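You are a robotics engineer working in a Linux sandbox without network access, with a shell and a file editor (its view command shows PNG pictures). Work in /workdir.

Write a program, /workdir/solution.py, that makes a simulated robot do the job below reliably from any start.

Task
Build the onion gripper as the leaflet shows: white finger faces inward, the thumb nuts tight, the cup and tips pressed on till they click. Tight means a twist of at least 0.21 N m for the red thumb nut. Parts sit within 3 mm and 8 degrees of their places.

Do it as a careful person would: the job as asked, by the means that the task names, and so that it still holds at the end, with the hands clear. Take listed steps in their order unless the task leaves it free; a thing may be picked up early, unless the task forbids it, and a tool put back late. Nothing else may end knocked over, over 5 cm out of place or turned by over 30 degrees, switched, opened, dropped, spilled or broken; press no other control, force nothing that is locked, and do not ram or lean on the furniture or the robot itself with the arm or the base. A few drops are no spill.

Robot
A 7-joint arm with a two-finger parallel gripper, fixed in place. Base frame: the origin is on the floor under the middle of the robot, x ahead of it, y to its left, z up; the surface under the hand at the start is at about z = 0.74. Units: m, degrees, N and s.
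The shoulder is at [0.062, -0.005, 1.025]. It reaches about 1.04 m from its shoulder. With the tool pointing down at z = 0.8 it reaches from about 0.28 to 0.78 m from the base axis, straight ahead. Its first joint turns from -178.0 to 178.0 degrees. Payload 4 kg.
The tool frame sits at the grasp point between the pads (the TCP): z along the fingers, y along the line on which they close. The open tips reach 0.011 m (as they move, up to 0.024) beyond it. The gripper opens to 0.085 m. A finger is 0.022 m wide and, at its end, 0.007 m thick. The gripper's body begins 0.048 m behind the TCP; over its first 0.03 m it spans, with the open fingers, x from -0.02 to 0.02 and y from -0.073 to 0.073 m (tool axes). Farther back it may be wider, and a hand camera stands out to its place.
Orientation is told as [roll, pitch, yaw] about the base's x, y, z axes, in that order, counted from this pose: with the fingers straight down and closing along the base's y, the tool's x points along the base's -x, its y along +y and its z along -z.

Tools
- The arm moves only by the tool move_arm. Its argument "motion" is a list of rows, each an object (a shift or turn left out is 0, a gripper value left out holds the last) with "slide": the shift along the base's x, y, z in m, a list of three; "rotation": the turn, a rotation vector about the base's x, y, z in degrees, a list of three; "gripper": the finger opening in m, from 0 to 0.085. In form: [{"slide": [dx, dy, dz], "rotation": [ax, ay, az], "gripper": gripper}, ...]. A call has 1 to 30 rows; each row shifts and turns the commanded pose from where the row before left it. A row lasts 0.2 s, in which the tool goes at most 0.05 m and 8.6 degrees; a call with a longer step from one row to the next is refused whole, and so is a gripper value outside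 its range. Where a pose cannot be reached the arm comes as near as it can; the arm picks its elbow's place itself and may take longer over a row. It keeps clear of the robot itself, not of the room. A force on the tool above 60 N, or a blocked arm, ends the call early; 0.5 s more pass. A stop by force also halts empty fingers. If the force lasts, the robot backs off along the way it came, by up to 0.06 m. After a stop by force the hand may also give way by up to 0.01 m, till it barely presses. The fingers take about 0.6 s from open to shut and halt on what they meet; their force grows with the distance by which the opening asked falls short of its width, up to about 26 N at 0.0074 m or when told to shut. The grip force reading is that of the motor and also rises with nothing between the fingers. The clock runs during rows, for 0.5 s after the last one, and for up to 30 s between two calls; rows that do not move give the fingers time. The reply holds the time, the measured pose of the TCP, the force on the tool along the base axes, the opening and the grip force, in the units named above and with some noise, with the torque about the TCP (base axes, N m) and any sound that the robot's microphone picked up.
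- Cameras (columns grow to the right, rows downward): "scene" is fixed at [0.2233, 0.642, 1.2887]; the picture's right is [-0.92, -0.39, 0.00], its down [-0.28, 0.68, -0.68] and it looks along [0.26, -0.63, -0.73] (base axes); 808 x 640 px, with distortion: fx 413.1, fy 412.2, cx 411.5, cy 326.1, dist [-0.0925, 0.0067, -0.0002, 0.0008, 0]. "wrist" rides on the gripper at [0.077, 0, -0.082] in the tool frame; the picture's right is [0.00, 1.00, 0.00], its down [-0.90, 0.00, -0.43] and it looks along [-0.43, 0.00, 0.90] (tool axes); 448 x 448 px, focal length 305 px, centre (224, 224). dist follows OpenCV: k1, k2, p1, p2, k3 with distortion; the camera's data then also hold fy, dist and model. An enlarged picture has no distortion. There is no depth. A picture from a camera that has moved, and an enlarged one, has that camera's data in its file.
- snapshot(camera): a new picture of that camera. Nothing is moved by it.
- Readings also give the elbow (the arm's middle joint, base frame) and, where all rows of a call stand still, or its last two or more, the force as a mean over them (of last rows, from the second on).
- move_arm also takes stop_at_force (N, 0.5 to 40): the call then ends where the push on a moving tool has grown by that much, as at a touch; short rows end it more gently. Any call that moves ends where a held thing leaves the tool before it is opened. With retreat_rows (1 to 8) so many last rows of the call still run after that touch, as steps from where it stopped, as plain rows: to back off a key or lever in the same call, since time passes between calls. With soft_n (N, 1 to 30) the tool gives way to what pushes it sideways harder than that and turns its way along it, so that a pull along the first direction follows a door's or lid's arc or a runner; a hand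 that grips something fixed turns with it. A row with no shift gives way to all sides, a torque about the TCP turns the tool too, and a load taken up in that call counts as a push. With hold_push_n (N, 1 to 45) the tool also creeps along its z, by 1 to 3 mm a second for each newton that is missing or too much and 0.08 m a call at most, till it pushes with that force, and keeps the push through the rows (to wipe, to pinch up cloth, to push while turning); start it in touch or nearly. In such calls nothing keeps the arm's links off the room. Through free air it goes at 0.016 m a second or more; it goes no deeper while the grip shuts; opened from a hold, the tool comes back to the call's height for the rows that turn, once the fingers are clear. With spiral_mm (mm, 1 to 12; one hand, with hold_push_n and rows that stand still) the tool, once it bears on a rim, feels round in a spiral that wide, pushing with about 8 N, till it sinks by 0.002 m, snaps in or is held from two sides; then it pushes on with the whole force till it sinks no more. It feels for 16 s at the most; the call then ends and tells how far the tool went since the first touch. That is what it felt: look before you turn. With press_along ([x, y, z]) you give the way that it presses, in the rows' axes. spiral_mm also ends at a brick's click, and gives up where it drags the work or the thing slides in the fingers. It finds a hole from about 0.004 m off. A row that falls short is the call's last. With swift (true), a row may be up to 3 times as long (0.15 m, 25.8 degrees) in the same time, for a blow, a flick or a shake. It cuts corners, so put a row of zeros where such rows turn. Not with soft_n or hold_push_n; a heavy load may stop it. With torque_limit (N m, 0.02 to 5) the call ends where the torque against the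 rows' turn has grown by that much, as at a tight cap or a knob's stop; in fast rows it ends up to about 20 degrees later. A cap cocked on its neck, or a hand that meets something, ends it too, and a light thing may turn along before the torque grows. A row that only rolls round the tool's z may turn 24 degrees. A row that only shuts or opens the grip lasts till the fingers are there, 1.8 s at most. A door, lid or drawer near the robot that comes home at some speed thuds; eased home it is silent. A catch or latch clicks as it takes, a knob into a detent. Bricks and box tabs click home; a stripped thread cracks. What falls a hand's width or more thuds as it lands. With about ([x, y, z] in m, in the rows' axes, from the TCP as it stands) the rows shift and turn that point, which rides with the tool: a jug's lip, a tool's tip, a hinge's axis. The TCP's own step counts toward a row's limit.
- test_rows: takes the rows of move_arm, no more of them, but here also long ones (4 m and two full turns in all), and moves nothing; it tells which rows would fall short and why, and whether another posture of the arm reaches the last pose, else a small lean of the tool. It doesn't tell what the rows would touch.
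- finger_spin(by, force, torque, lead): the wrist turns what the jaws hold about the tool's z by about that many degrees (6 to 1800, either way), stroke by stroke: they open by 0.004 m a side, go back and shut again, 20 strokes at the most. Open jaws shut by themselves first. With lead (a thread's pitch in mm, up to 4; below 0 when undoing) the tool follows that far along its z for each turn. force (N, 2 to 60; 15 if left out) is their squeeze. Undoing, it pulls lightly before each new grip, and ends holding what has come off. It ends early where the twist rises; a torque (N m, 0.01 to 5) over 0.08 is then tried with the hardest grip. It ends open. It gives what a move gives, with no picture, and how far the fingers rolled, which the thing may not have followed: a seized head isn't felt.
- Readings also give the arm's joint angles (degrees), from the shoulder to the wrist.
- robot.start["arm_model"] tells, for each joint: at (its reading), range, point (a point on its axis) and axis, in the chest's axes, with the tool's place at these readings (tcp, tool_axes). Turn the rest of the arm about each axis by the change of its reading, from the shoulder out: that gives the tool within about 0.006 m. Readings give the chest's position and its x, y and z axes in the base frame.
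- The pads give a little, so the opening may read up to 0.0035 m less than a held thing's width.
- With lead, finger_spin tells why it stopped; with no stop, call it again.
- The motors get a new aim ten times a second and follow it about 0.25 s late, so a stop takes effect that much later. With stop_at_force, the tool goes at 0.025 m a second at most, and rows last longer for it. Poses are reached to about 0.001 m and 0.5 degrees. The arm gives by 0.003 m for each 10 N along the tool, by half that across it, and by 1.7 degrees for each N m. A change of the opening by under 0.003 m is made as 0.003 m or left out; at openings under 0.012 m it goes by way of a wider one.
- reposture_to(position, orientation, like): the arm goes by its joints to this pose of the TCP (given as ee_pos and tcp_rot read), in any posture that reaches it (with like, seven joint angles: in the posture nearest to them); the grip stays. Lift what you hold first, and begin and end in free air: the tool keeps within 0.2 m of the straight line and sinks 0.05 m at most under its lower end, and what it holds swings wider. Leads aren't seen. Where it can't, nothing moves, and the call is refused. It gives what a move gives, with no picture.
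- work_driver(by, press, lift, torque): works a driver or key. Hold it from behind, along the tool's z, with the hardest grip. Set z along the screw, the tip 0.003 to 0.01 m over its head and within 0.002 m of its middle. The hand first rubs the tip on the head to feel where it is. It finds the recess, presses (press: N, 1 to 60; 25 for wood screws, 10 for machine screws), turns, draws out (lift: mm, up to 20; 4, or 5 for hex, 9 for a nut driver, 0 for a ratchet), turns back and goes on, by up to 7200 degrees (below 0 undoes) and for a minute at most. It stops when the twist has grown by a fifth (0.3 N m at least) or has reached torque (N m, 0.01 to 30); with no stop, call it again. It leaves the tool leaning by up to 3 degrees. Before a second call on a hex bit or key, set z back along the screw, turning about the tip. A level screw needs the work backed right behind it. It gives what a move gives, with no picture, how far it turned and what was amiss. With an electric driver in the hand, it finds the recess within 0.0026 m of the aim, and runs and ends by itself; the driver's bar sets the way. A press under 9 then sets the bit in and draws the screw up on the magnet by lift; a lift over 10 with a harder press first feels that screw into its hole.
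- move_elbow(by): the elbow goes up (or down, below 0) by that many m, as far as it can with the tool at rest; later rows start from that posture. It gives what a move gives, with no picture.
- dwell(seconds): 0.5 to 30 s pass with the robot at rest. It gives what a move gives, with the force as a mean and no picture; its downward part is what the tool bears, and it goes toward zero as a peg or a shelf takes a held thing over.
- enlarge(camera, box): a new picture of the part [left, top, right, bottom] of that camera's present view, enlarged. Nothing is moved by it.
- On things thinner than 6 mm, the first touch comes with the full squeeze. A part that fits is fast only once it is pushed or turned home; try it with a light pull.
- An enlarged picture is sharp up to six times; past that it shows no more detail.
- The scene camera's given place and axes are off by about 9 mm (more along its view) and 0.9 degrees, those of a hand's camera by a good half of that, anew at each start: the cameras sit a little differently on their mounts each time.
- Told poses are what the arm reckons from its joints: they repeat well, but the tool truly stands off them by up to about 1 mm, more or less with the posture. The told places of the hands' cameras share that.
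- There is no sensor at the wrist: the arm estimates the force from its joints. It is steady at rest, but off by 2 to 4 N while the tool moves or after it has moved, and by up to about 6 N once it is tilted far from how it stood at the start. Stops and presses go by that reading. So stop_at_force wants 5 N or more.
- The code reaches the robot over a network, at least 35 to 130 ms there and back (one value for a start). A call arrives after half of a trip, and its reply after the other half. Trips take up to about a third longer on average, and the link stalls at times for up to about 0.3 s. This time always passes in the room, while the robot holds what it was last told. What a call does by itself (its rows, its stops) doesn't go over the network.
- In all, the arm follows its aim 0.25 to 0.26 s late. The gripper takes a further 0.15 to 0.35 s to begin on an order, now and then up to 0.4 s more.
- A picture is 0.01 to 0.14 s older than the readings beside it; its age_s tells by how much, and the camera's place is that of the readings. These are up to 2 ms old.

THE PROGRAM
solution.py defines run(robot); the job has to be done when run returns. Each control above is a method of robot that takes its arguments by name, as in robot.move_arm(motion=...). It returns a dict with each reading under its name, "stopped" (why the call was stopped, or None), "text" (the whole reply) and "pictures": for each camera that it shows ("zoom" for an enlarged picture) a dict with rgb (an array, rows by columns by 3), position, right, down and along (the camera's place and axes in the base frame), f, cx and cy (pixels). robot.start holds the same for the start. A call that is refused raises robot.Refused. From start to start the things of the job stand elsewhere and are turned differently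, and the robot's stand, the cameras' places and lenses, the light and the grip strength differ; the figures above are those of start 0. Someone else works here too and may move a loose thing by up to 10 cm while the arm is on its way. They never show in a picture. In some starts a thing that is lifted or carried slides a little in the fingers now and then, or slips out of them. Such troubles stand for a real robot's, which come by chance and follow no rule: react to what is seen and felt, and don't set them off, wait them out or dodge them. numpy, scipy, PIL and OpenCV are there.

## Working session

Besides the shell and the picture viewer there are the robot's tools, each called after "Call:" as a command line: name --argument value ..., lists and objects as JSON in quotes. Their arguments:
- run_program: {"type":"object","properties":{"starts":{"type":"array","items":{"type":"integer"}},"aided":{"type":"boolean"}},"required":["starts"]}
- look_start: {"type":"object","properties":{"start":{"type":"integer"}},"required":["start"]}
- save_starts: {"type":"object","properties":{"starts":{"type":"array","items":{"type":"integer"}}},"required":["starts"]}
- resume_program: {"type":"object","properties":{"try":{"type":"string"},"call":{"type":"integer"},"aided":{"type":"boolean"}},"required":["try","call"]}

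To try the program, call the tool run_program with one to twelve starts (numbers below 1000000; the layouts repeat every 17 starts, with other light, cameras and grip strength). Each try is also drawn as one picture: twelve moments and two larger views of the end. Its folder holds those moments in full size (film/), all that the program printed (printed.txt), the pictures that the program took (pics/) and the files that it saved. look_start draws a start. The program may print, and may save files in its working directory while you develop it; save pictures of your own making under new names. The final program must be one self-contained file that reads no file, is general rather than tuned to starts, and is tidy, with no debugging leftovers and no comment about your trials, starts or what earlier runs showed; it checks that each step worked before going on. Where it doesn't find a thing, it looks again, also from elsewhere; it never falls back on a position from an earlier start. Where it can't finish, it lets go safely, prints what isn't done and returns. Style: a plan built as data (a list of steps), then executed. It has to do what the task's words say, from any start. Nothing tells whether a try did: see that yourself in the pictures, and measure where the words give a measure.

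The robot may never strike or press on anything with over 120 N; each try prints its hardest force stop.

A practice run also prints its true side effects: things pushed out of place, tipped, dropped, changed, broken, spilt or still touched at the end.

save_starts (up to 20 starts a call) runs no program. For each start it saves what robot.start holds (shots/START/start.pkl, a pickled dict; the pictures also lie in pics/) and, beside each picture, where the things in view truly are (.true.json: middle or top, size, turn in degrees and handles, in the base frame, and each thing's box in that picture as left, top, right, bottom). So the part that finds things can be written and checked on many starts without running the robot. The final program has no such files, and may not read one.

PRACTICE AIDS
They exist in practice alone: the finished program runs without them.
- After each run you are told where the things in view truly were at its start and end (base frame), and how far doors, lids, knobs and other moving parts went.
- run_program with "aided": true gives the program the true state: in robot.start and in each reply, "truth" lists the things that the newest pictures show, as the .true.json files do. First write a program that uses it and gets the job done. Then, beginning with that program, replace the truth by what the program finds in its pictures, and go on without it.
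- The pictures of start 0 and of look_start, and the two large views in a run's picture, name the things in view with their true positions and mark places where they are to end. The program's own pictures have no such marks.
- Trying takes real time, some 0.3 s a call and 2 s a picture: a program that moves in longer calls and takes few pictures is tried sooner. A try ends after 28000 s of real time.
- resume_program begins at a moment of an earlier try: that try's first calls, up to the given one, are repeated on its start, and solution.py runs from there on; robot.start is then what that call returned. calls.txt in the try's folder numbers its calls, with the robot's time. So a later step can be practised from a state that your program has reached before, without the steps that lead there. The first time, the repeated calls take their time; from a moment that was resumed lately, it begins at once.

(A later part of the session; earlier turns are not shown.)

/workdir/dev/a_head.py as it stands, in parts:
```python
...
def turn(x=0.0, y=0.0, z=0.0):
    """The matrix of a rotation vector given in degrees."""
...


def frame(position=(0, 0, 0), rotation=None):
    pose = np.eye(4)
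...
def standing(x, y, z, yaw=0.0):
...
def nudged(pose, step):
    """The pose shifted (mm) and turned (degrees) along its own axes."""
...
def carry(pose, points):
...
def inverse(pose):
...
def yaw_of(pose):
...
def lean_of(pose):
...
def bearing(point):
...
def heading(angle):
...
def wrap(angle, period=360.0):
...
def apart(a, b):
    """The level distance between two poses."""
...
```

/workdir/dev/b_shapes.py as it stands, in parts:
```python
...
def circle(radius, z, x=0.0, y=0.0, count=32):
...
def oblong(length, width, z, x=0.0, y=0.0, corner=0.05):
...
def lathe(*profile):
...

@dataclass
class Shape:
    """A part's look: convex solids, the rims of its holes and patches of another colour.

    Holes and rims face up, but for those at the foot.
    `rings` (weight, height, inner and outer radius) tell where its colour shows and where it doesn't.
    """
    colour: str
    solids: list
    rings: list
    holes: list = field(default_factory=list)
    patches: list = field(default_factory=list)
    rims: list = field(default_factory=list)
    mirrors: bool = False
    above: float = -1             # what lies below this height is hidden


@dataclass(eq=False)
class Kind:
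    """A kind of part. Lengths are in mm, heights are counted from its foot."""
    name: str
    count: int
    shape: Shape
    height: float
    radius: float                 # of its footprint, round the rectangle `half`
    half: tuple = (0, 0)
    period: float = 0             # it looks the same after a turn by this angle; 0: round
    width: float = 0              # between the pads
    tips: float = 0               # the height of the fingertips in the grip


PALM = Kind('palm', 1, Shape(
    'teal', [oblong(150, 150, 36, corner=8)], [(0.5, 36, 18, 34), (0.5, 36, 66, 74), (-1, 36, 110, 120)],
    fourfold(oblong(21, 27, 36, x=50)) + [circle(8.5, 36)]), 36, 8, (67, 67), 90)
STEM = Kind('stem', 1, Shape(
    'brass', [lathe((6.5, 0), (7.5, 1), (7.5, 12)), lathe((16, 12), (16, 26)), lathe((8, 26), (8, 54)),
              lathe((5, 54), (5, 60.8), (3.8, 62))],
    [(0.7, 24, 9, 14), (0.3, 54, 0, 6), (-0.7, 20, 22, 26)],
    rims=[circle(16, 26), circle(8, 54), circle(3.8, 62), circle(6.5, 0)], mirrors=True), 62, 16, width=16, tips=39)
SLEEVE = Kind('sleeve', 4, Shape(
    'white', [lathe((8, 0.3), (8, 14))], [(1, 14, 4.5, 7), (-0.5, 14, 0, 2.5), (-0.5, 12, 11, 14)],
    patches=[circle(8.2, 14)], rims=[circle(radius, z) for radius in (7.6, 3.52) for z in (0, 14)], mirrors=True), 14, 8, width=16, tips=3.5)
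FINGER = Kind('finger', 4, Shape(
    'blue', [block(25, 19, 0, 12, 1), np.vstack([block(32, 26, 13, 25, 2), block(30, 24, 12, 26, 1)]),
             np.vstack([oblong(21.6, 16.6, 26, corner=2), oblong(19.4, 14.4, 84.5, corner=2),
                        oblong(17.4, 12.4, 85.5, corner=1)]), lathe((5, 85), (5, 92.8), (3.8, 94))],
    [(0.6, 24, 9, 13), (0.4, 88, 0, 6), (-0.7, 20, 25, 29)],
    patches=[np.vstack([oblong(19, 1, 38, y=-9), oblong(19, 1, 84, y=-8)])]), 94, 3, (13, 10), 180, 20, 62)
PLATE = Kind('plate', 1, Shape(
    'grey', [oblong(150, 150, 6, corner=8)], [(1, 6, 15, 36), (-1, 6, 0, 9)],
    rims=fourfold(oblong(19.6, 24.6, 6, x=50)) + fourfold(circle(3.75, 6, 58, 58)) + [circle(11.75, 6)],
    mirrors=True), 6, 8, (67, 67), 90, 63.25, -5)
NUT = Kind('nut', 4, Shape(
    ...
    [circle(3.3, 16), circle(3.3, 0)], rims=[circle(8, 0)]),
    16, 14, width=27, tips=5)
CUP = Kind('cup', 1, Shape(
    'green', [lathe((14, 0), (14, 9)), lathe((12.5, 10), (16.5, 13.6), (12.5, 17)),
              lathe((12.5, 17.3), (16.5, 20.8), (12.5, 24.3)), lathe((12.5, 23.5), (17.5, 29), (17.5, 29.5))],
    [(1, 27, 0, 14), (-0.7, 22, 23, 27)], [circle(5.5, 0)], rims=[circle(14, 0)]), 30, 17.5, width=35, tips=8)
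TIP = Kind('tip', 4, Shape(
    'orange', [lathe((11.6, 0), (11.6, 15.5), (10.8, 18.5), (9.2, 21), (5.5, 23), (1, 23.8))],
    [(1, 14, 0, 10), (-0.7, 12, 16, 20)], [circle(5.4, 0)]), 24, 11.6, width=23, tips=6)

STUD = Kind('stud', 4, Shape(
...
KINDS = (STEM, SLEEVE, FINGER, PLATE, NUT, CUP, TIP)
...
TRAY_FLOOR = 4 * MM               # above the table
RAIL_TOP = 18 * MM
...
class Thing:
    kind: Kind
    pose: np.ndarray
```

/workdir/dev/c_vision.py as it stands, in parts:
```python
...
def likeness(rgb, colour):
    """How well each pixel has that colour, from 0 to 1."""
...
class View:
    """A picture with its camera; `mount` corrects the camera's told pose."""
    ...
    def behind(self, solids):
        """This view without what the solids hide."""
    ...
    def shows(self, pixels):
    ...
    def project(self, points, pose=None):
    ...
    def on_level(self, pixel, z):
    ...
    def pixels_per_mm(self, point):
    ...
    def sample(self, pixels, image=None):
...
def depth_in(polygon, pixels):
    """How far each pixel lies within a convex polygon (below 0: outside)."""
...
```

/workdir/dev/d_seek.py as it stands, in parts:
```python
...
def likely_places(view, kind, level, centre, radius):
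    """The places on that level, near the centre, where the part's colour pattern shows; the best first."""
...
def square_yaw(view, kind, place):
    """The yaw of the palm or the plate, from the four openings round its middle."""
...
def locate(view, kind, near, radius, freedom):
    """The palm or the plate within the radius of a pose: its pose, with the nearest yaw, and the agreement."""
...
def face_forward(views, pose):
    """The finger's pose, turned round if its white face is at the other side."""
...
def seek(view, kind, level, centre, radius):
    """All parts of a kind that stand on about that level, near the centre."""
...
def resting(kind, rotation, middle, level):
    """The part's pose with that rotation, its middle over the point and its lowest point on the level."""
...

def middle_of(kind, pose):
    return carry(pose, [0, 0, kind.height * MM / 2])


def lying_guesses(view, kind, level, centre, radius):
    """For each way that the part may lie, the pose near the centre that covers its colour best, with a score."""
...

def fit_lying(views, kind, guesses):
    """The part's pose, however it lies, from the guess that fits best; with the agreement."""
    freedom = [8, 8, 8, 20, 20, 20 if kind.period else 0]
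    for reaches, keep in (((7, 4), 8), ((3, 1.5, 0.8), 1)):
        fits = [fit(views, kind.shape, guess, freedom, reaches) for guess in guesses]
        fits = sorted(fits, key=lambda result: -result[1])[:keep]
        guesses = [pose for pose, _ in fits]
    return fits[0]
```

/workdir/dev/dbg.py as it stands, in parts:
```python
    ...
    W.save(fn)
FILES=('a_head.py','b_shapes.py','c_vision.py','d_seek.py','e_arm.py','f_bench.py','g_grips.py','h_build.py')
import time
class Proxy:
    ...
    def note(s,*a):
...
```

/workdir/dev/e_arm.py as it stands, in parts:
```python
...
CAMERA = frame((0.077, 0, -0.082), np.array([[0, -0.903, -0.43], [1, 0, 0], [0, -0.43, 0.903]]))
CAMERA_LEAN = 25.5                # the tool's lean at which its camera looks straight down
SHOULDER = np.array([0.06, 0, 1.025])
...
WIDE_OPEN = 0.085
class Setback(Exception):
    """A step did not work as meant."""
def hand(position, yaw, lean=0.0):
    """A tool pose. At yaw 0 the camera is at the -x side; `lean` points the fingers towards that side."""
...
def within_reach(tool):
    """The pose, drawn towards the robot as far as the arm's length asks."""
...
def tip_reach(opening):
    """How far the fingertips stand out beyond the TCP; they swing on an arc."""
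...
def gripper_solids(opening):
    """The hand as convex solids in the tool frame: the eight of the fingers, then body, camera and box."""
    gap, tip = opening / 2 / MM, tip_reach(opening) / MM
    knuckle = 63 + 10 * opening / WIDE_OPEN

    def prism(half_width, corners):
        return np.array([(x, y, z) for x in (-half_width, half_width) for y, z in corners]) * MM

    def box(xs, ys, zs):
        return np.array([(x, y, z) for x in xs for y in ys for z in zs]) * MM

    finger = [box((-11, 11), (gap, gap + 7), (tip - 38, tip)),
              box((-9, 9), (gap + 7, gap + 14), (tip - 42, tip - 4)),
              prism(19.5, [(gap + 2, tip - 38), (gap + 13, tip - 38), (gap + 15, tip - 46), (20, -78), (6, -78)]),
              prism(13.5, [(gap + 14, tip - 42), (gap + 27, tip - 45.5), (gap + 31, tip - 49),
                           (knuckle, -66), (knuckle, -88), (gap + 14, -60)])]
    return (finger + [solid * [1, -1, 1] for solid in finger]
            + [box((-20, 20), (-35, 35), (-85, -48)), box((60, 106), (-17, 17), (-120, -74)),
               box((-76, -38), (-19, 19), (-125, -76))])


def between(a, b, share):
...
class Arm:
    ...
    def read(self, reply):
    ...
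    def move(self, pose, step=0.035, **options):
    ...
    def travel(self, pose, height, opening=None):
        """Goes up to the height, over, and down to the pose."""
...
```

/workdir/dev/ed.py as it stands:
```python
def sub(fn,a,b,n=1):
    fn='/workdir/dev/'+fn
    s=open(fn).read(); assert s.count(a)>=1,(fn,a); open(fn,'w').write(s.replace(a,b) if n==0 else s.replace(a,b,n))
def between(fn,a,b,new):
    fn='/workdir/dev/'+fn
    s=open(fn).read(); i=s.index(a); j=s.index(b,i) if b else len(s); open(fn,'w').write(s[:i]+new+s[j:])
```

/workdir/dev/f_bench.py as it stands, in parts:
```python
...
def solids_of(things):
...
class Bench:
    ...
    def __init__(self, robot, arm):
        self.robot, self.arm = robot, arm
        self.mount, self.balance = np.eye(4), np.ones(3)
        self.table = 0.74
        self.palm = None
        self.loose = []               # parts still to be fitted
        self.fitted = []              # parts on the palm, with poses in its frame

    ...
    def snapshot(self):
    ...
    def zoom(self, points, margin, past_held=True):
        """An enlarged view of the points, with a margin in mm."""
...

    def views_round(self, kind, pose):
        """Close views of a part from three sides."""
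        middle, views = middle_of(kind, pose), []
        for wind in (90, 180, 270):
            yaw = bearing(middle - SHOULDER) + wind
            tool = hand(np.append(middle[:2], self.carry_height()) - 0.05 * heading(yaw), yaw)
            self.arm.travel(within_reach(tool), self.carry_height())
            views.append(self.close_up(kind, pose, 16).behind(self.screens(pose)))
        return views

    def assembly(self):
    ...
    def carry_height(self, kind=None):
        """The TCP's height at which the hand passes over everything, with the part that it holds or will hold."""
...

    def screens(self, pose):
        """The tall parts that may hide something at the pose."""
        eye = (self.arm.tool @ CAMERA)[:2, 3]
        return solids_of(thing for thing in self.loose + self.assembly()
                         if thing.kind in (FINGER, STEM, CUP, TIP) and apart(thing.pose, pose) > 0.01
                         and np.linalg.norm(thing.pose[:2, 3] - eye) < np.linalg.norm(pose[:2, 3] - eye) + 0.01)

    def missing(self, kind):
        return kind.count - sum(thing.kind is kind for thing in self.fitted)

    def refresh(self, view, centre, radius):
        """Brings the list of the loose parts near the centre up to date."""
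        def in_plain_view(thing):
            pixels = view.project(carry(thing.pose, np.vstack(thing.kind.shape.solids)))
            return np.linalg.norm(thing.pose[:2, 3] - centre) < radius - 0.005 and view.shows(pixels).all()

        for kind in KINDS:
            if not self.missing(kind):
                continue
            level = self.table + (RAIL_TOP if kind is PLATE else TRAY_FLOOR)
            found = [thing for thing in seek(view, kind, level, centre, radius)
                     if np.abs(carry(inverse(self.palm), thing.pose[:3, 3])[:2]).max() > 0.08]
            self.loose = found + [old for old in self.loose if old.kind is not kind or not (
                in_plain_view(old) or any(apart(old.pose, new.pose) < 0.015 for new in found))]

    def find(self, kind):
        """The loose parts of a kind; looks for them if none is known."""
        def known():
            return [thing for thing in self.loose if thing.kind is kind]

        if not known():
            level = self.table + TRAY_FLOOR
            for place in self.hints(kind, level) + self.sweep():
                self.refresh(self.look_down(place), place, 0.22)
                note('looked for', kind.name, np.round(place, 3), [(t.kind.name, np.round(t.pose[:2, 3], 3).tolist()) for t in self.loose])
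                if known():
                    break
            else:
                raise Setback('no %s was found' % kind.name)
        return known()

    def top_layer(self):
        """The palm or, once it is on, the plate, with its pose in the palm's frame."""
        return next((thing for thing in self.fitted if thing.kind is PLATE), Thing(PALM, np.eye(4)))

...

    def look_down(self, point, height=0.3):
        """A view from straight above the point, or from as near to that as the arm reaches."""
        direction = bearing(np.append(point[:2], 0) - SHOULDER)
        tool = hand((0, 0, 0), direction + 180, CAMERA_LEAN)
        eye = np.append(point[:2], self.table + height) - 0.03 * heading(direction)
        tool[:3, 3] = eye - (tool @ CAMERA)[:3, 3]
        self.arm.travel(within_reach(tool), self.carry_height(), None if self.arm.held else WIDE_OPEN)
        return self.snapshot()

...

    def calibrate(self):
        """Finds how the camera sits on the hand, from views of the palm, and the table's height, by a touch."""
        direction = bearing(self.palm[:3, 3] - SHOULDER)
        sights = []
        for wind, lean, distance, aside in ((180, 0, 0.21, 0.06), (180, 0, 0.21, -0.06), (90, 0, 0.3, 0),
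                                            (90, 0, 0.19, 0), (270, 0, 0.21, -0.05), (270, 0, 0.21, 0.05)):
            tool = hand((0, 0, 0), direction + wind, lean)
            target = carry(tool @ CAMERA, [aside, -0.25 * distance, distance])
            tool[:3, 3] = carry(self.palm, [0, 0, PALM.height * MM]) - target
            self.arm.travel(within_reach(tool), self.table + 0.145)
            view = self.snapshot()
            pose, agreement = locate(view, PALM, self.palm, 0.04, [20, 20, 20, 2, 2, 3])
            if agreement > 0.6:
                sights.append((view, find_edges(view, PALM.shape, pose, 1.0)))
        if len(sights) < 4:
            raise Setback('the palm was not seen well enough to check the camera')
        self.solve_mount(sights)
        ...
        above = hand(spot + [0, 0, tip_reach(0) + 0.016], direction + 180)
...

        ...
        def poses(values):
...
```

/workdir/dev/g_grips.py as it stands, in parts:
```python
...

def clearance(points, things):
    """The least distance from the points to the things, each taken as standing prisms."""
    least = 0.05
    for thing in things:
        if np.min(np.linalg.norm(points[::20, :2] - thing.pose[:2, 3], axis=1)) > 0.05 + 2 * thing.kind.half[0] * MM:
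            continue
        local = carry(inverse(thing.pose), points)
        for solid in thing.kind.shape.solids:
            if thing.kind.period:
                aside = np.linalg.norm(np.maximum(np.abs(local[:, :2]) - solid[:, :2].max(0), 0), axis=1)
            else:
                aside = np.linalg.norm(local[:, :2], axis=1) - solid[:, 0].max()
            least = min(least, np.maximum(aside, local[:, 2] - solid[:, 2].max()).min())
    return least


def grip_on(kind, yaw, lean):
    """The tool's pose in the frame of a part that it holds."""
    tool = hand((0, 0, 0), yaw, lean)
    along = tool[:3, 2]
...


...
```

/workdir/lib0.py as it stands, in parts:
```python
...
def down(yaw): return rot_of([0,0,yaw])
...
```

View /workdir/pics/a.png

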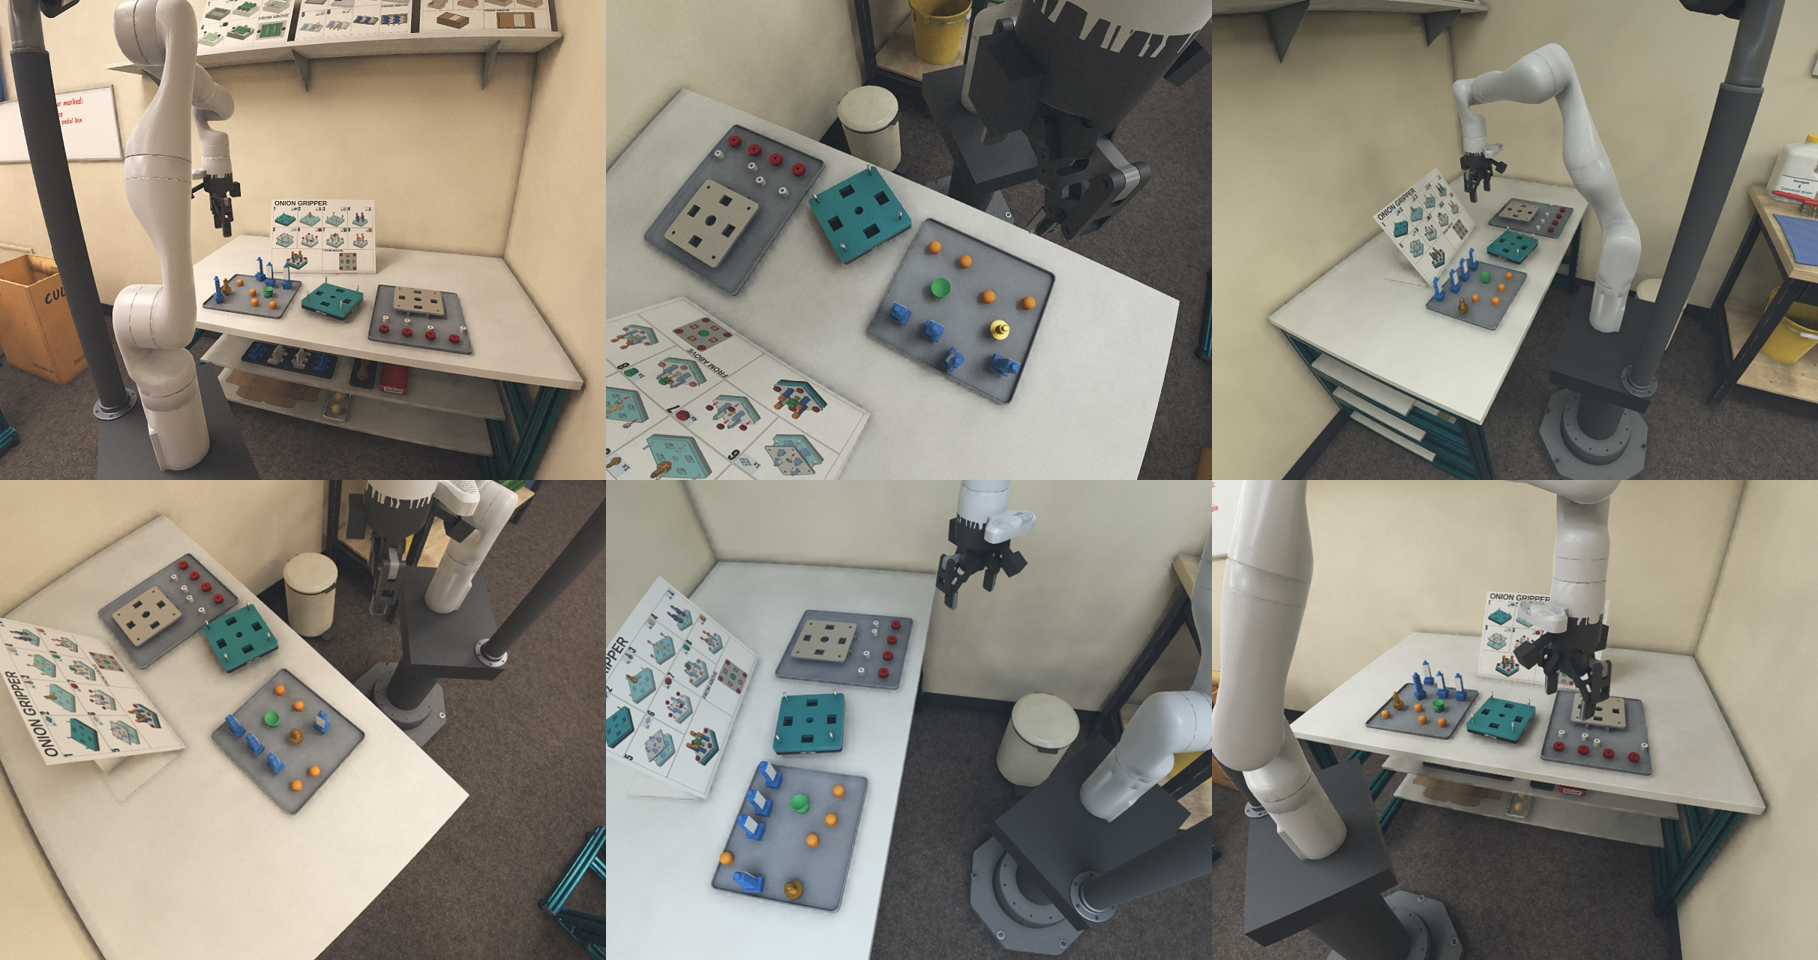

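```bash
cd /workdir/dev; python - <<'E'
from ed import *
# ---- shapes
sub('b_shapes.py',"    tips: float = 0               # the height of the fingertips in the grip\n","""    tips: float = 0               # the height of the fingertips in the grip
    waist: tuple = (0, 0)         # where it may be gripped from the side
    rights: float = 0             # let go at this lean, it still drops onto its foot
""")
sub('b_shapes.py',"mirrors=True), 62, 16, width=16, tips=39)","mirrors=True),\n    62, 16, width=16, tips=39, waist=(43, 54))")
sub('b_shapes.py',"mirrors=True), 14, 8, width=16, tips=3.5)","mirrors=True),\n    14, 8, width=16, tips=3.5, waist=(0, 14), rights=30)")
sub('b_shapes.py',"), 94, 3, (13, 10), 180, 20, 62)","),\n    94, 3, (13, 10), 180, width=20, tips=62, waist=(50, 66))")
sub('b_shapes.py',"mirrors=True), 6, 8, (67, 67), 90, 63.25, -5)","mirrors=True),\n    6, 8, (67, 67), 90, width=63.25, tips=-5)")
sub('b_shapes.py',"16, 14, width=27, tips=5)","16, 14, width=27, tips=5, waist=(4, 16), rights=20)")
sub('b_shapes.py',"rims=[circle(14, 0)]), 30, 17.5, width=35, tips=8)","rims=[circle(13.1, 0)]),\n    30, 17.5, width=35, tips=8, waist=(12, 29), rights=20)")
sub('b_shapes.py',"lathe((14, 0), (14, 9))","lathe((13.1, 0), (13.1, 9))")
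sub('b_shapes.py',"[circle(5.4, 0)]), 24, 11.6, width=23, tips=6)","[circle(5.4, 0)]),\n    24, 11.6, width=23, tips=6, waist=(0, 16), rights=30)")
sub('b_shapes.py',"""    kind: Kind
    pose: np.ndarray
""","""    kind: Kind
    pose: np.ndarray
    studied: bool = False         # seen closely from three sides

    def middle(self):
        return carry(self.pose, [0, 0, self.kind.height * MM / 2])

    def points(self):
        return carry(self.pose, np.vstack(self.kind.shape.solids))
""")
sub('d_seek.py','''def middle_of(kind, pose):
    return carry(pose, [0, 0, kind.height * MM / 2])


''','')
between('d_seek.py','def fit_lying','','''def plate_guesses(view, level, centre, radius):
    """Level poses near the centre, at some heights, that show the plate's pattern."""
    places = [standing(x, y, z) for z in level + np.array([0, 12, 24, 45, 70, 110]) * MM
              for x, y in likely_places(view, PLATE, z, centre, radius)[:2]]
    guesses = [place @ standing(0, 0, 0, square_yaw(view, PLATE, place)) for place in places]
    fits = [fit([view], PLATE.shape, guess, [8, 8, 8, 10, 10, 10], (8, 4, 2)) for guess in guesses]
    return sorted(((agreement, pose) for pose, agreement in fits), key=lambda guess: -guess[0])


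def fit_lying(views, kind, guesses):
    """The part's pose, however it lies, from the guess that fits best; with the agreement."""
    freedom = [8, 8, 8, 20, 20, 20 if kind.period else 0]
    for reaches, keep in (((7, 4), 8), ((3, 1.5, 0.8), 1)):
        fits = [fit(views, kind.shape, guess, freedom, reaches) for guess in guesses]
        fits = sorted(fits, key=lambda result: -result[1])[:keep]
        guesses = [pose for pose, _ in fits]
    pose, agreement = fits[0]
    if kind is SLEEVE and lean_of(pose) > 90:
        pose = nudged(pose, [0, 0, kind.height, 180, 0, 0])
    if lean_of(pose) < 12:
        upright, as_good = fit(views, kind.shape, standing(*pose[:3, 3], yaw_of(pose)), np.multiply(freedom, [1, 1, 1, 0, 0, 1]))
        if as_good > agreement - 0.1:
            return (face_forward(views, upright) if kind is FINGER else upright), as_good
    return pose, agreement

''')
# ---- arm
sub('e_arm.py',"then body, camera and box","then body, wrist, camera and box")
sub('e_arm.py',"""            + [box((-20, 20), (-35, 35), (-85, -48)), box((60, 106), (-17, 17), (-120, -74)),
               box((-76, -38), (-19, 19), (-125, -76))])""","""            + [box((-20, 20), (-35, 35), (-85, -48)), box((-33, 33), (-36, 36), (-220, -90)),
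               box((60, 106), (-17, 17), (-120, -74)), box((-76, -38), (-19, 19), (-125, -76))])""")
# ---- grips
between('g_grips.py','def clearance','def grip_on','''def clearance(points, things):
    """The least distance from the points to the things, whose solids are taken as prisms from the foot."""
    least = 0.05
    for thing in things:
        extent = 0.05 + max(2 * thing.kind.half[0], thing.kind.height / 2) * MM
        if np.min(np.linalg.norm(points[::20, :2] - thing.middle()[:2], axis=1)) > extent:
            continue
        local = carry(inverse(thing.pose), points)
        for solid in thing.kind.shape.solids:
            if thing.kind.period:
                aside = np.linalg.norm(np.maximum(np.abs(local[:, :2]) - solid[:, :2].max(0), 0), axis=1)
            else:
                aside = np.linalg.norm(local[:, :2], axis=1) - solid[:, 0].max()
            along = np.maximum(local[:, 2] - solid[:, 2].max(), -local[:, 2])
            least = min(least, np.maximum(aside, along).min())
    return least


''')
s=open('g_grips.py').read().rstrip('\n')+'''


@dataclass
class Move:
    """A way to grip a part that lies anyhow, and to turn it before it is set down."""
    cost: float
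    tool: np.ndarray              # the tool's pose as it grips
    held: np.ndarray              # the part's pose in the tool's frame
    rest: np.ndarray              # the part's pose as it is set down on the origin
    hold: float                   # how far the part reaches in between the pads, in mm


def best_hold(kind, slant, heights_and_leans):
    """Where a pad, slanted to the part's axis, holds it best and clears the floor in each of the part's poses.

    Each pose is told by the heights of the part's foot and top and by the tool's lean. Returns the hold, the
    place on the axis that the pad's middle line crosses, and how far the pad reaches beyond that (mm).
    """
    places = np.arange(kind.waist[0], kind.waist[1] + 1.0)
    depths = np.full(len(places), 8.0)
    for foot, top, lean in heights_and_leans:
        heights = foot + (top - foot) * places / kind.height
        depths = np.minimum(depths, (heights - 2 - 11 * abs(np.sin(np.radians(lean)))) / np.cos(np.radians(lean)))
    along = places - places[:, None]
    within = np.minimum(depths[:, None] + along * np.cos(np.radians(slant)), 11 - np.abs(along * np.sin(np.radians(slant))))
    holds = np.minimum(np.sort(within)[:, -5], 7) - 0.01 * np.abs(places - places.mean())
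    return holds.max(), places[holds.argmax()], depths[holds.argmax()]


def turning_moves(thing):
    """The moves that stand a part up, then those that turn it half way, then those that only shift it."""
    kind, axis, floor = thing.kind, thing.pose[:3, 2], thing.points()[:, 2].min()
    end_on = abs(axis[2]) > 0.93
    moves = []
    for azimuth in yaw_of(thing.pose) + np.arange(0, 360, 90 if kind.period else 30) if end_on else [bearing(axis)]:
        tilt = wrap(bearing([axis[2], axis @ heading(azimuth)]) - 90) + 90
        plane = turn(z=azimuth) @ turn(y=tilt)
        roll = turn(z=90 * round(yaw_of(plane.T @ thing.pose[:3, :3]) / 90))
        part = frame(thing.middle() - plane[:, 2] * kind.height * MM / 2, plane @ roll)
        askew = abs(axis @ plane[:, 1]) * 100
        goals = ([(0.5 * left, left) for left in range(0, kind.rights + 1, 10)]
                 + ([(100, 90), (110, 100)] if tilt > 135 else []) + [(200, tilt)])
        for cost, goal in goals:
            rest = resting(kind, turn(y=goal) @ roll, np.zeros(2), 0)
            for lean in range(-48, 49, 6):
                after = lean - tilt + goal
                if abs(after) > 52:
                    continue
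                hold, place, depth = best_hold(kind, tilt - lean, [
                    (*(carry(pose, [[0, 0, 0], [0, 0, kind.height * MM]])[:, 2] - level) / MM, angle)
                    for pose, level, angle in ((part, floor, lean), (rest, 0, after))])
                for side in (1, -1) if hold > 1.5 else ():
                    tool = hand(carry(part, [0, 0, place * MM]), azimuth + 90 - 90 * side, side * lean)
                    tool = tool @ frame((0, 0, depth * MM - tip_reach(kind.width * MM)))
                    effort = cost + askew + (lean ** 2 + after ** 2) / 200 - 4 * hold
                    moves.append(Move(effort, tool, inverse(tool) @ part, rest, hold))
    return sorted(moves, key=lambda move: move.cost)
'''
open('g_grips.py','w').write(s)

# ---- bench
sub('f_bench.py',"        self.fitted = [] ","        self.places = []              # where parts have been taken from\n        self.fitted = [] ")
sub('f_bench.py','''    def views_round(self, kind, pose):
        """Close views of a part from three sides."""
        middle, views = middle_of(kind, pose), []
''','''    def views_round(self, kind, pose):
        """Close views of a part from three sides."""
        middle, views = Thing(kind, pose).middle(), []
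''')
between('f_bench.py','    def screens(','    def top_layer','''    def screens(self, pose):
        """The tall parts that may hide something at the pose."""
        eye = (self.arm.tool @ CAMERA)[:2, 3]
        return solids_of(thing for thing in self.loose + self.assembly()
                         if thing.kind in (FINGER, STEM, CUP, TIP) and apart(thing.pose, pose) > 0.01
                         and lean_of(thing.pose) < 45
                         and np.linalg.norm(thing.pose[:2, 3] - eye) < np.linalg.norm(pose[:2, 3] - eye) + 0.01)

    def known(self, kind):
        return [thing for thing in self.loose if thing.kind is kind]

    def missing(self, kind):
        return kind.count - sum(thing.kind is kind for thing in self.fitted)

    def level_of(self, kind):
        return self.table + (RAIL_TOP if kind is PLATE else TRAY_FLOOR)

    def over_palm(self, point):
        return np.abs(carry(inverse(self.palm), point)[:2]).max() < 0.08

    def stands(self, thing):
        """Whether the part stands upright on the tray or the table, as it was laid out."""
        return lean_of(thing.pose) < 1 and abs(thing.pose[2, 3] - self.level_of(thing.kind)) < 0.0075

    def surface_at(self, point):
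        """The height of the tray, the plate or the palm at the point."""
        layer = self.top_layer()
        tops = [thing.pose[2, 3] + thing.kind.height * MM
                for thing in [Thing(layer.kind, self.palm @ layer.pose)] + self.known(PLATE)
                if np.abs(carry(inverse(thing.pose), point)[:2]).max() < 0.075]
        return max(tops, default=self.table + TRAY_FLOOR)

    def refresh(self, view, centre, radius):
        """Brings the list of the standing parts near the centre up to date."""
        def in_plain_view(thing):
            return (np.linalg.norm(thing.pose[:2, 3] - centre) < radius - 0.005
                    and view.shows(view.project(thing.points())).all())

        for kind in filter(self.missing, KINDS):
            found = [thing for thing in seek(view, kind, self.level_of(kind), centre, radius)
                     if not self.over_palm(thing.pose[:3, 3])]
            kept = [old for old in self.known(kind) if old.studied and (
                not self.stands(old) or any(apart(old.pose, new.pose) < 0.004 for new in found))]
            found = kept + [new for new in found if clearance(new.middle()[None], kept) > 0.005]
            self.loose = found + [old for old in self.loose if old.kind is not kind or not (
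                old in kept or in_plain_view(old) or any(apart(old.pose, new.pose) < 0.015 for new in found))]

    def glance(self, place):
        self.refresh(self.look_down(place, 0.22), place, 0.22)

    def survey(self, place, kind, radius=0.16):
        """Looks anew at all that stands or lies round a place where something has happened to a part of that kind."""
        def same(thing, others):
            return any(other.kind is thing.kind and apart(other.pose, thing.pose) < 0.004 for other in others)

        view = self.look_down(place, radius)
        self.loose = before = [thing for thing in self.loose
                               if self.stands(thing) or np.linalg.norm(thing.middle()[:2] - place) > radius - 0.02]
        self.refresh(view, place, radius)
        disturbed = {kind} | {old.kind for old in before if not same(old, self.loose)}
        self.loose = [thing for thing in self.loose if thing.kind not in disturbed or same(thing, before)]
        for sort in sorted(KINDS, key=lambda sort: sort is not kind):
            blanks = []
            while (len(self.known(sort)) < self.missing(sort) and len(blanks) < 3
                   and (sort in disturbed or sort.shape.colour in HUES)):
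                others = [thing for thing in self.loose + self.assembly() if thing.kind is not PLATE or sort is SLEEVE]
                guesses = self.guesses(view.behind(solids_of(others + blanks)), sort, place, radius)
                if not guesses:
                    break
                pose, agreement = fit_lying(self.views_round(sort, guesses[0]), sort, guesses)
                thing = Thing(sort, pose, studied=True)
                note('studied', sort.name, np.round(thing.middle() / MM, 1), 'lean', round(lean_of(pose)), round(bearing(pose[:3, 2])), round(agreement, 2))
                if agreement > 0.55 and clearance(thing.middle()[None], others) > 0:
                    self.loose.append(thing)
                else:
                    blanks.append(Thing(sort, guesses[0]))

    def guesses(self, view, kind, centre, radius):
        """Poses that a part may have at the place near the centre that looks most like it; the best first."""
        level = self.table + TRAY_FLOOR
        if kind is PLATE:
            return [pose for score, pose in plate_guesses(view, level, centre, radius) if score > 0.4]
        score, pose = lying_guesses(view, kind, level, centre, radius)[0]
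        note('guess', kind.name, round(score, 2), np.round(pose[:3, 3], 3))
        if score < (0.05 if kind is SLEEVE else 0.4):
            return []
        middle = Thing(kind, pose).middle()
        level = self.surface_at(middle)
        centre = view.on_level(view.project(middle), level + 0.012)[:2]
        return [pose for _, pose in lying_guesses(view, kind, level, centre, 0.012 + kind.height * MM / 5)]

    def find(self, kind):
        """The loose parts of a kind; if none is known, looks for standing ones, then for fallen ones."""
        for look in (self.glance, lambda place: self.survey(place, kind, 0.2)):
            for place in () if self.known(kind) else self.places_to_look(kind, self.level_of(kind)):
                look(place)
                note('looked for', kind.name, np.round(place, 3), [t.kind.name for t in self.loose])
                if self.known(kind):
                    break
        if not self.known(kind):
            raise Setback('no %s was found' % kind.name)
        return self.known(kind)

    def kit_area(self, *more):
        """The outline round the palm, all places where parts are or were, and some more points."""
        corners = carry(self.palm, oblong(150, 150, 0))
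        points = [point[:2] for point in (*corners, *self.places, *(thing.middle() for thing in self.loose), *more)]
        return cv2.convexHull(np.array(points, np.float32))[:, 0]

    def free_spots(self, near):
        """Spots among the kit where the picture shows a bare surface; the roomiest first."""
        view = self.look_down(near, 0.25)
        grey = cv2.GaussianBlur(view.rgb.mean(2), (0, 0), 1.2)
        bare = (cv2.morphologyEx(grey, cv2.MORPH_GRADIENT, np.ones((3, 3))) < 0.012 + 0.03 * grey) & (view.open > 0)
        room = cv2.distanceTransform(bare.astype(np.uint8), cv2.DIST_L2, 5)
        steps = np.arange(-0.24, 0.25, 0.02)
        spots = np.array([(near[0] + x, near[1] + y, self.table + TRAY_FLOOR) for x in steps for y in steps])
        spots = spots[depth_in(self.kit_area(), spots[:, :2]) > 0]
        rooms = view.sample(view.project(spots)[None], room)[0] / view.pixels_per_mm(spots[0])
        merit = np.minimum(rooms, 50) - 40 * np.linalg.norm(spots[:, :2] - near[:2], axis=1)
        return [spots[k] for k in np.argsort(-merit) if rooms[k] > 24 and not self.over_palm(spots[k])][:30]

''')
between('f_bench.py','    def look_down(','    def calibrate','''    def look_down(self, point, radius):
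        """A view of the bench round a point, from a height at which the hand clears the leaflet."""
        eye = np.array([*point[:2], self.table + 0.4])
        if self.palm is not None:
            away = (eye - self.palm[:3, 3]) * [1, 1, 0]
            eye -= away * max(0.0, 1 - 0.38 / max(np.linalg.norm(away), 0.01))
        direction = bearing(eye - SHOULDER)
        tool = hand((0, 0, 0), direction + 180, CAMERA_LEAN)
        tool[:3, 3] = eye - 0.03 * heading(direction) - (tool @ CAMERA)[:3, 3]
        self.arm.travel(within_reach(tool), self.carry_height(), None if self.arm.held else WIDE_OPEN)
        return self.zoom(circle(radius / MM, 0) + [*point[:2], self.table], 25)

    def places_to_look(self, kind, level):
        """Where the scene camera shows something like that part, and in between, places all round."""
        middle = (self.arm.tool if self.palm is None else self.palm)[:2, 3].copy()
        step = 0.2 if self.palm is None else 0.3
        ring = [middle + step * heading(bearing(middle) + angle)[:2] for angle in (90, -90, 45, -45, 135, -135, 0)]
        tried = []
        for fallback in ring + [middle]:
            view = View(self.robot.snapshot(camera='scene')['pictures']['scene'])
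            hints = [place for place in likely_places(view, kind, level, middle, 0.6) if place[0] > 0]
            for place in hints[:kind.count + 1] + [fallback]:
                if 0.3 < np.linalg.norm(place) < 1.05 and all(np.linalg.norm(place - old) > 0.1 for old in tried):
                    tried.append(place)
                    yield place

    def palm_near(self, place, radius):
        """Looks for the palm round the place, and once more from straight above it; tells whether it is there."""
        for _ in range(2):
            view = self.look_down(place, radius)
            if self.palm is None:
                bright = view.rgb.mean(2) > np.percentile(view.rgb.mean(2), 80)
                pale = view.rgb[bright & (likeness(view.rgb, 'white') > 0.9)]
                self.balance = self.balance * (pale.mean() / pale.mean(0) if len(pale) else 1)
                pose, agreement = locate(view, PALM, standing(*place, self.table), radius, [10, 10, 20, 1, 1, 5])
                if agreement > 0.7:
                    self.palm = standing(*pose[:3, 3], yaw_of(pose))
                    return True
            if not agreement:
                break
            place = pose[:2, 3]
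        return False

    def find_palm(self):
        if not any(self.palm_near(place, 0.22) for place in self.places_to_look(PALM, self.table)):
            raise Setback('the palm was not found')

''')
E
grep -n "def track_palm" -A14 f_bench.py | head -5
```

```text
204:    def track_palm(self):
205-        """Brings the palm's pose up to date from where the hand is; returns by how much it changed."""
206-        view, layer = self.snapshot(), self.top_layer()
207-        pose, agreement = self.fit_top_layer(view, layer, self.palm, [5, 5, 1, 0, 0, 3], (4, 2, 1))
208-        palm = pose @ inverse(layer.pose)
```

```bash
cd /workdir; ls; ls dev; wc -l dev/[a-h]_*.py; cat dev/cfg.txt; cat dev/sol_dev.py; cat dev/head.py
```

```text
__pycache__
dev
lib0.py
m1.py
m2.py
mont.py
pics
runs
shots
solution.py
start0
__pycache__
a_head.py
b_shapes.py
c_vision.py
cfg.txt
d_seek.py
dbg.py
e_arm.py
ed.py
f_bench.py
g_grips.py
h_build.py
head.py
m13.pkl
old1
old2
show.py
sol_dev.py
t1.py
t10.py
t11.py
t12.py
t13.py
t14.py
t15.py
t16.py
t17.py
t2.py
t3.py
t4.py
t5.py
t6.py
t7.py
t8.py
t9.py
   83 dev/a_head.py
  123 dev/b_shapes.py
  211 dev/c_vision.py
  145 dev/d_seek.py
  195 dev/e_arm.py
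  297 dev/f_bench.py
  126 dev/g_grips.py
  388 dev/h_build.py
 1568 total
{'state':'/workdir/runs/023_start0/drop11.pkl','places':[('stem',0.368,0.625),('finger',0.387,0.426),('tip',0.303,0.404),('cup',0.384,0.386),('tip',0.297,0.326),('nut',0.653,-0.07),('nut',0.585,0.009),('sleeve',0.646,0.025),('finger',0.354,0.448)]}
import sys; sys.path.insert(0,'/workdir/dev')
from dbg import *
import traceback, os
S=load_all(*FILES)
from sol import *
def run(robot):
    t0=time.time(); c0=time.process_time()
    P=Proxy(robot); S.note=P.note
    b=Builder(P); k0=0; P.builder=b; hook_fits(S,P)
    cfg=eval(open('/workdir/dev/cfg.txt').read()); S.DEV.update(cfg)
    try:
        if cfg.get('state'): k0=load_state(S,b,P,cfg['state'])
        else:
            b.bench.find_palm(); b.bench.calibrate()
            P.note('palm',b.bench.palm[:3,3],yaw_of(b.bench.palm),'mount',np.round(b.bench.mount[:3,3]*1000,2),np.round(turn_between(np.eye(4),b.bench.mount),2))
        lost=[]
        for k in range(k0,min(len(PLAN),cfg.get('until',99))):
            save_state(S,b,P,k,'state%02d.pkl'%k)
            st=PLAN[k]; P.note('=====',st.name)
            if b.bench.missing(st.kind)<=lost.count(st.kind): P.note('SKIP'); continue
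            for a in range(3):
                try:
                    b.perform(st); break
                except Setback as e:
                    P.note('SETBACK',st.name,e,'tool',np.round(b.arm.tool[:3,3],3)); print(st.name,P.n,str(e)[:50])
                    save_state(S,b,P,k,'setback%d.pkl'%P.n)
                    b.recover()
                    if 'slipped' in str(e):
                        lost.append(st.kind); P.snapshot(camera='scene'); b.bench.look_down(b.arm.tool[:2,3])
                        if b.bench.missing(st.kind)<=lost.count(st.kind): break
            else: break
        save_state(S,b,P,k+1,'state%02d.pkl'%(k+1))
    except Exception:
        P.note(traceback.format_exc()); print(traceback.format_exc()[-300:])
    print('real %.0f cpu %.0f'%(time.time()-t0,time.process_time()-c0))
import sys; sys.path.insert(0,'/workdir/dev')
from dbg import *
import traceback, os
S=load_all(*FILES)
from sol import *
def begin(robot,state):
    P=Proxy(robot); S.note=P.note; b=Builder(P); P.builder=b; hook_fits(S,P); load_state(S,b,P,state); return P,b,b.arm,b.bench,P.note
```

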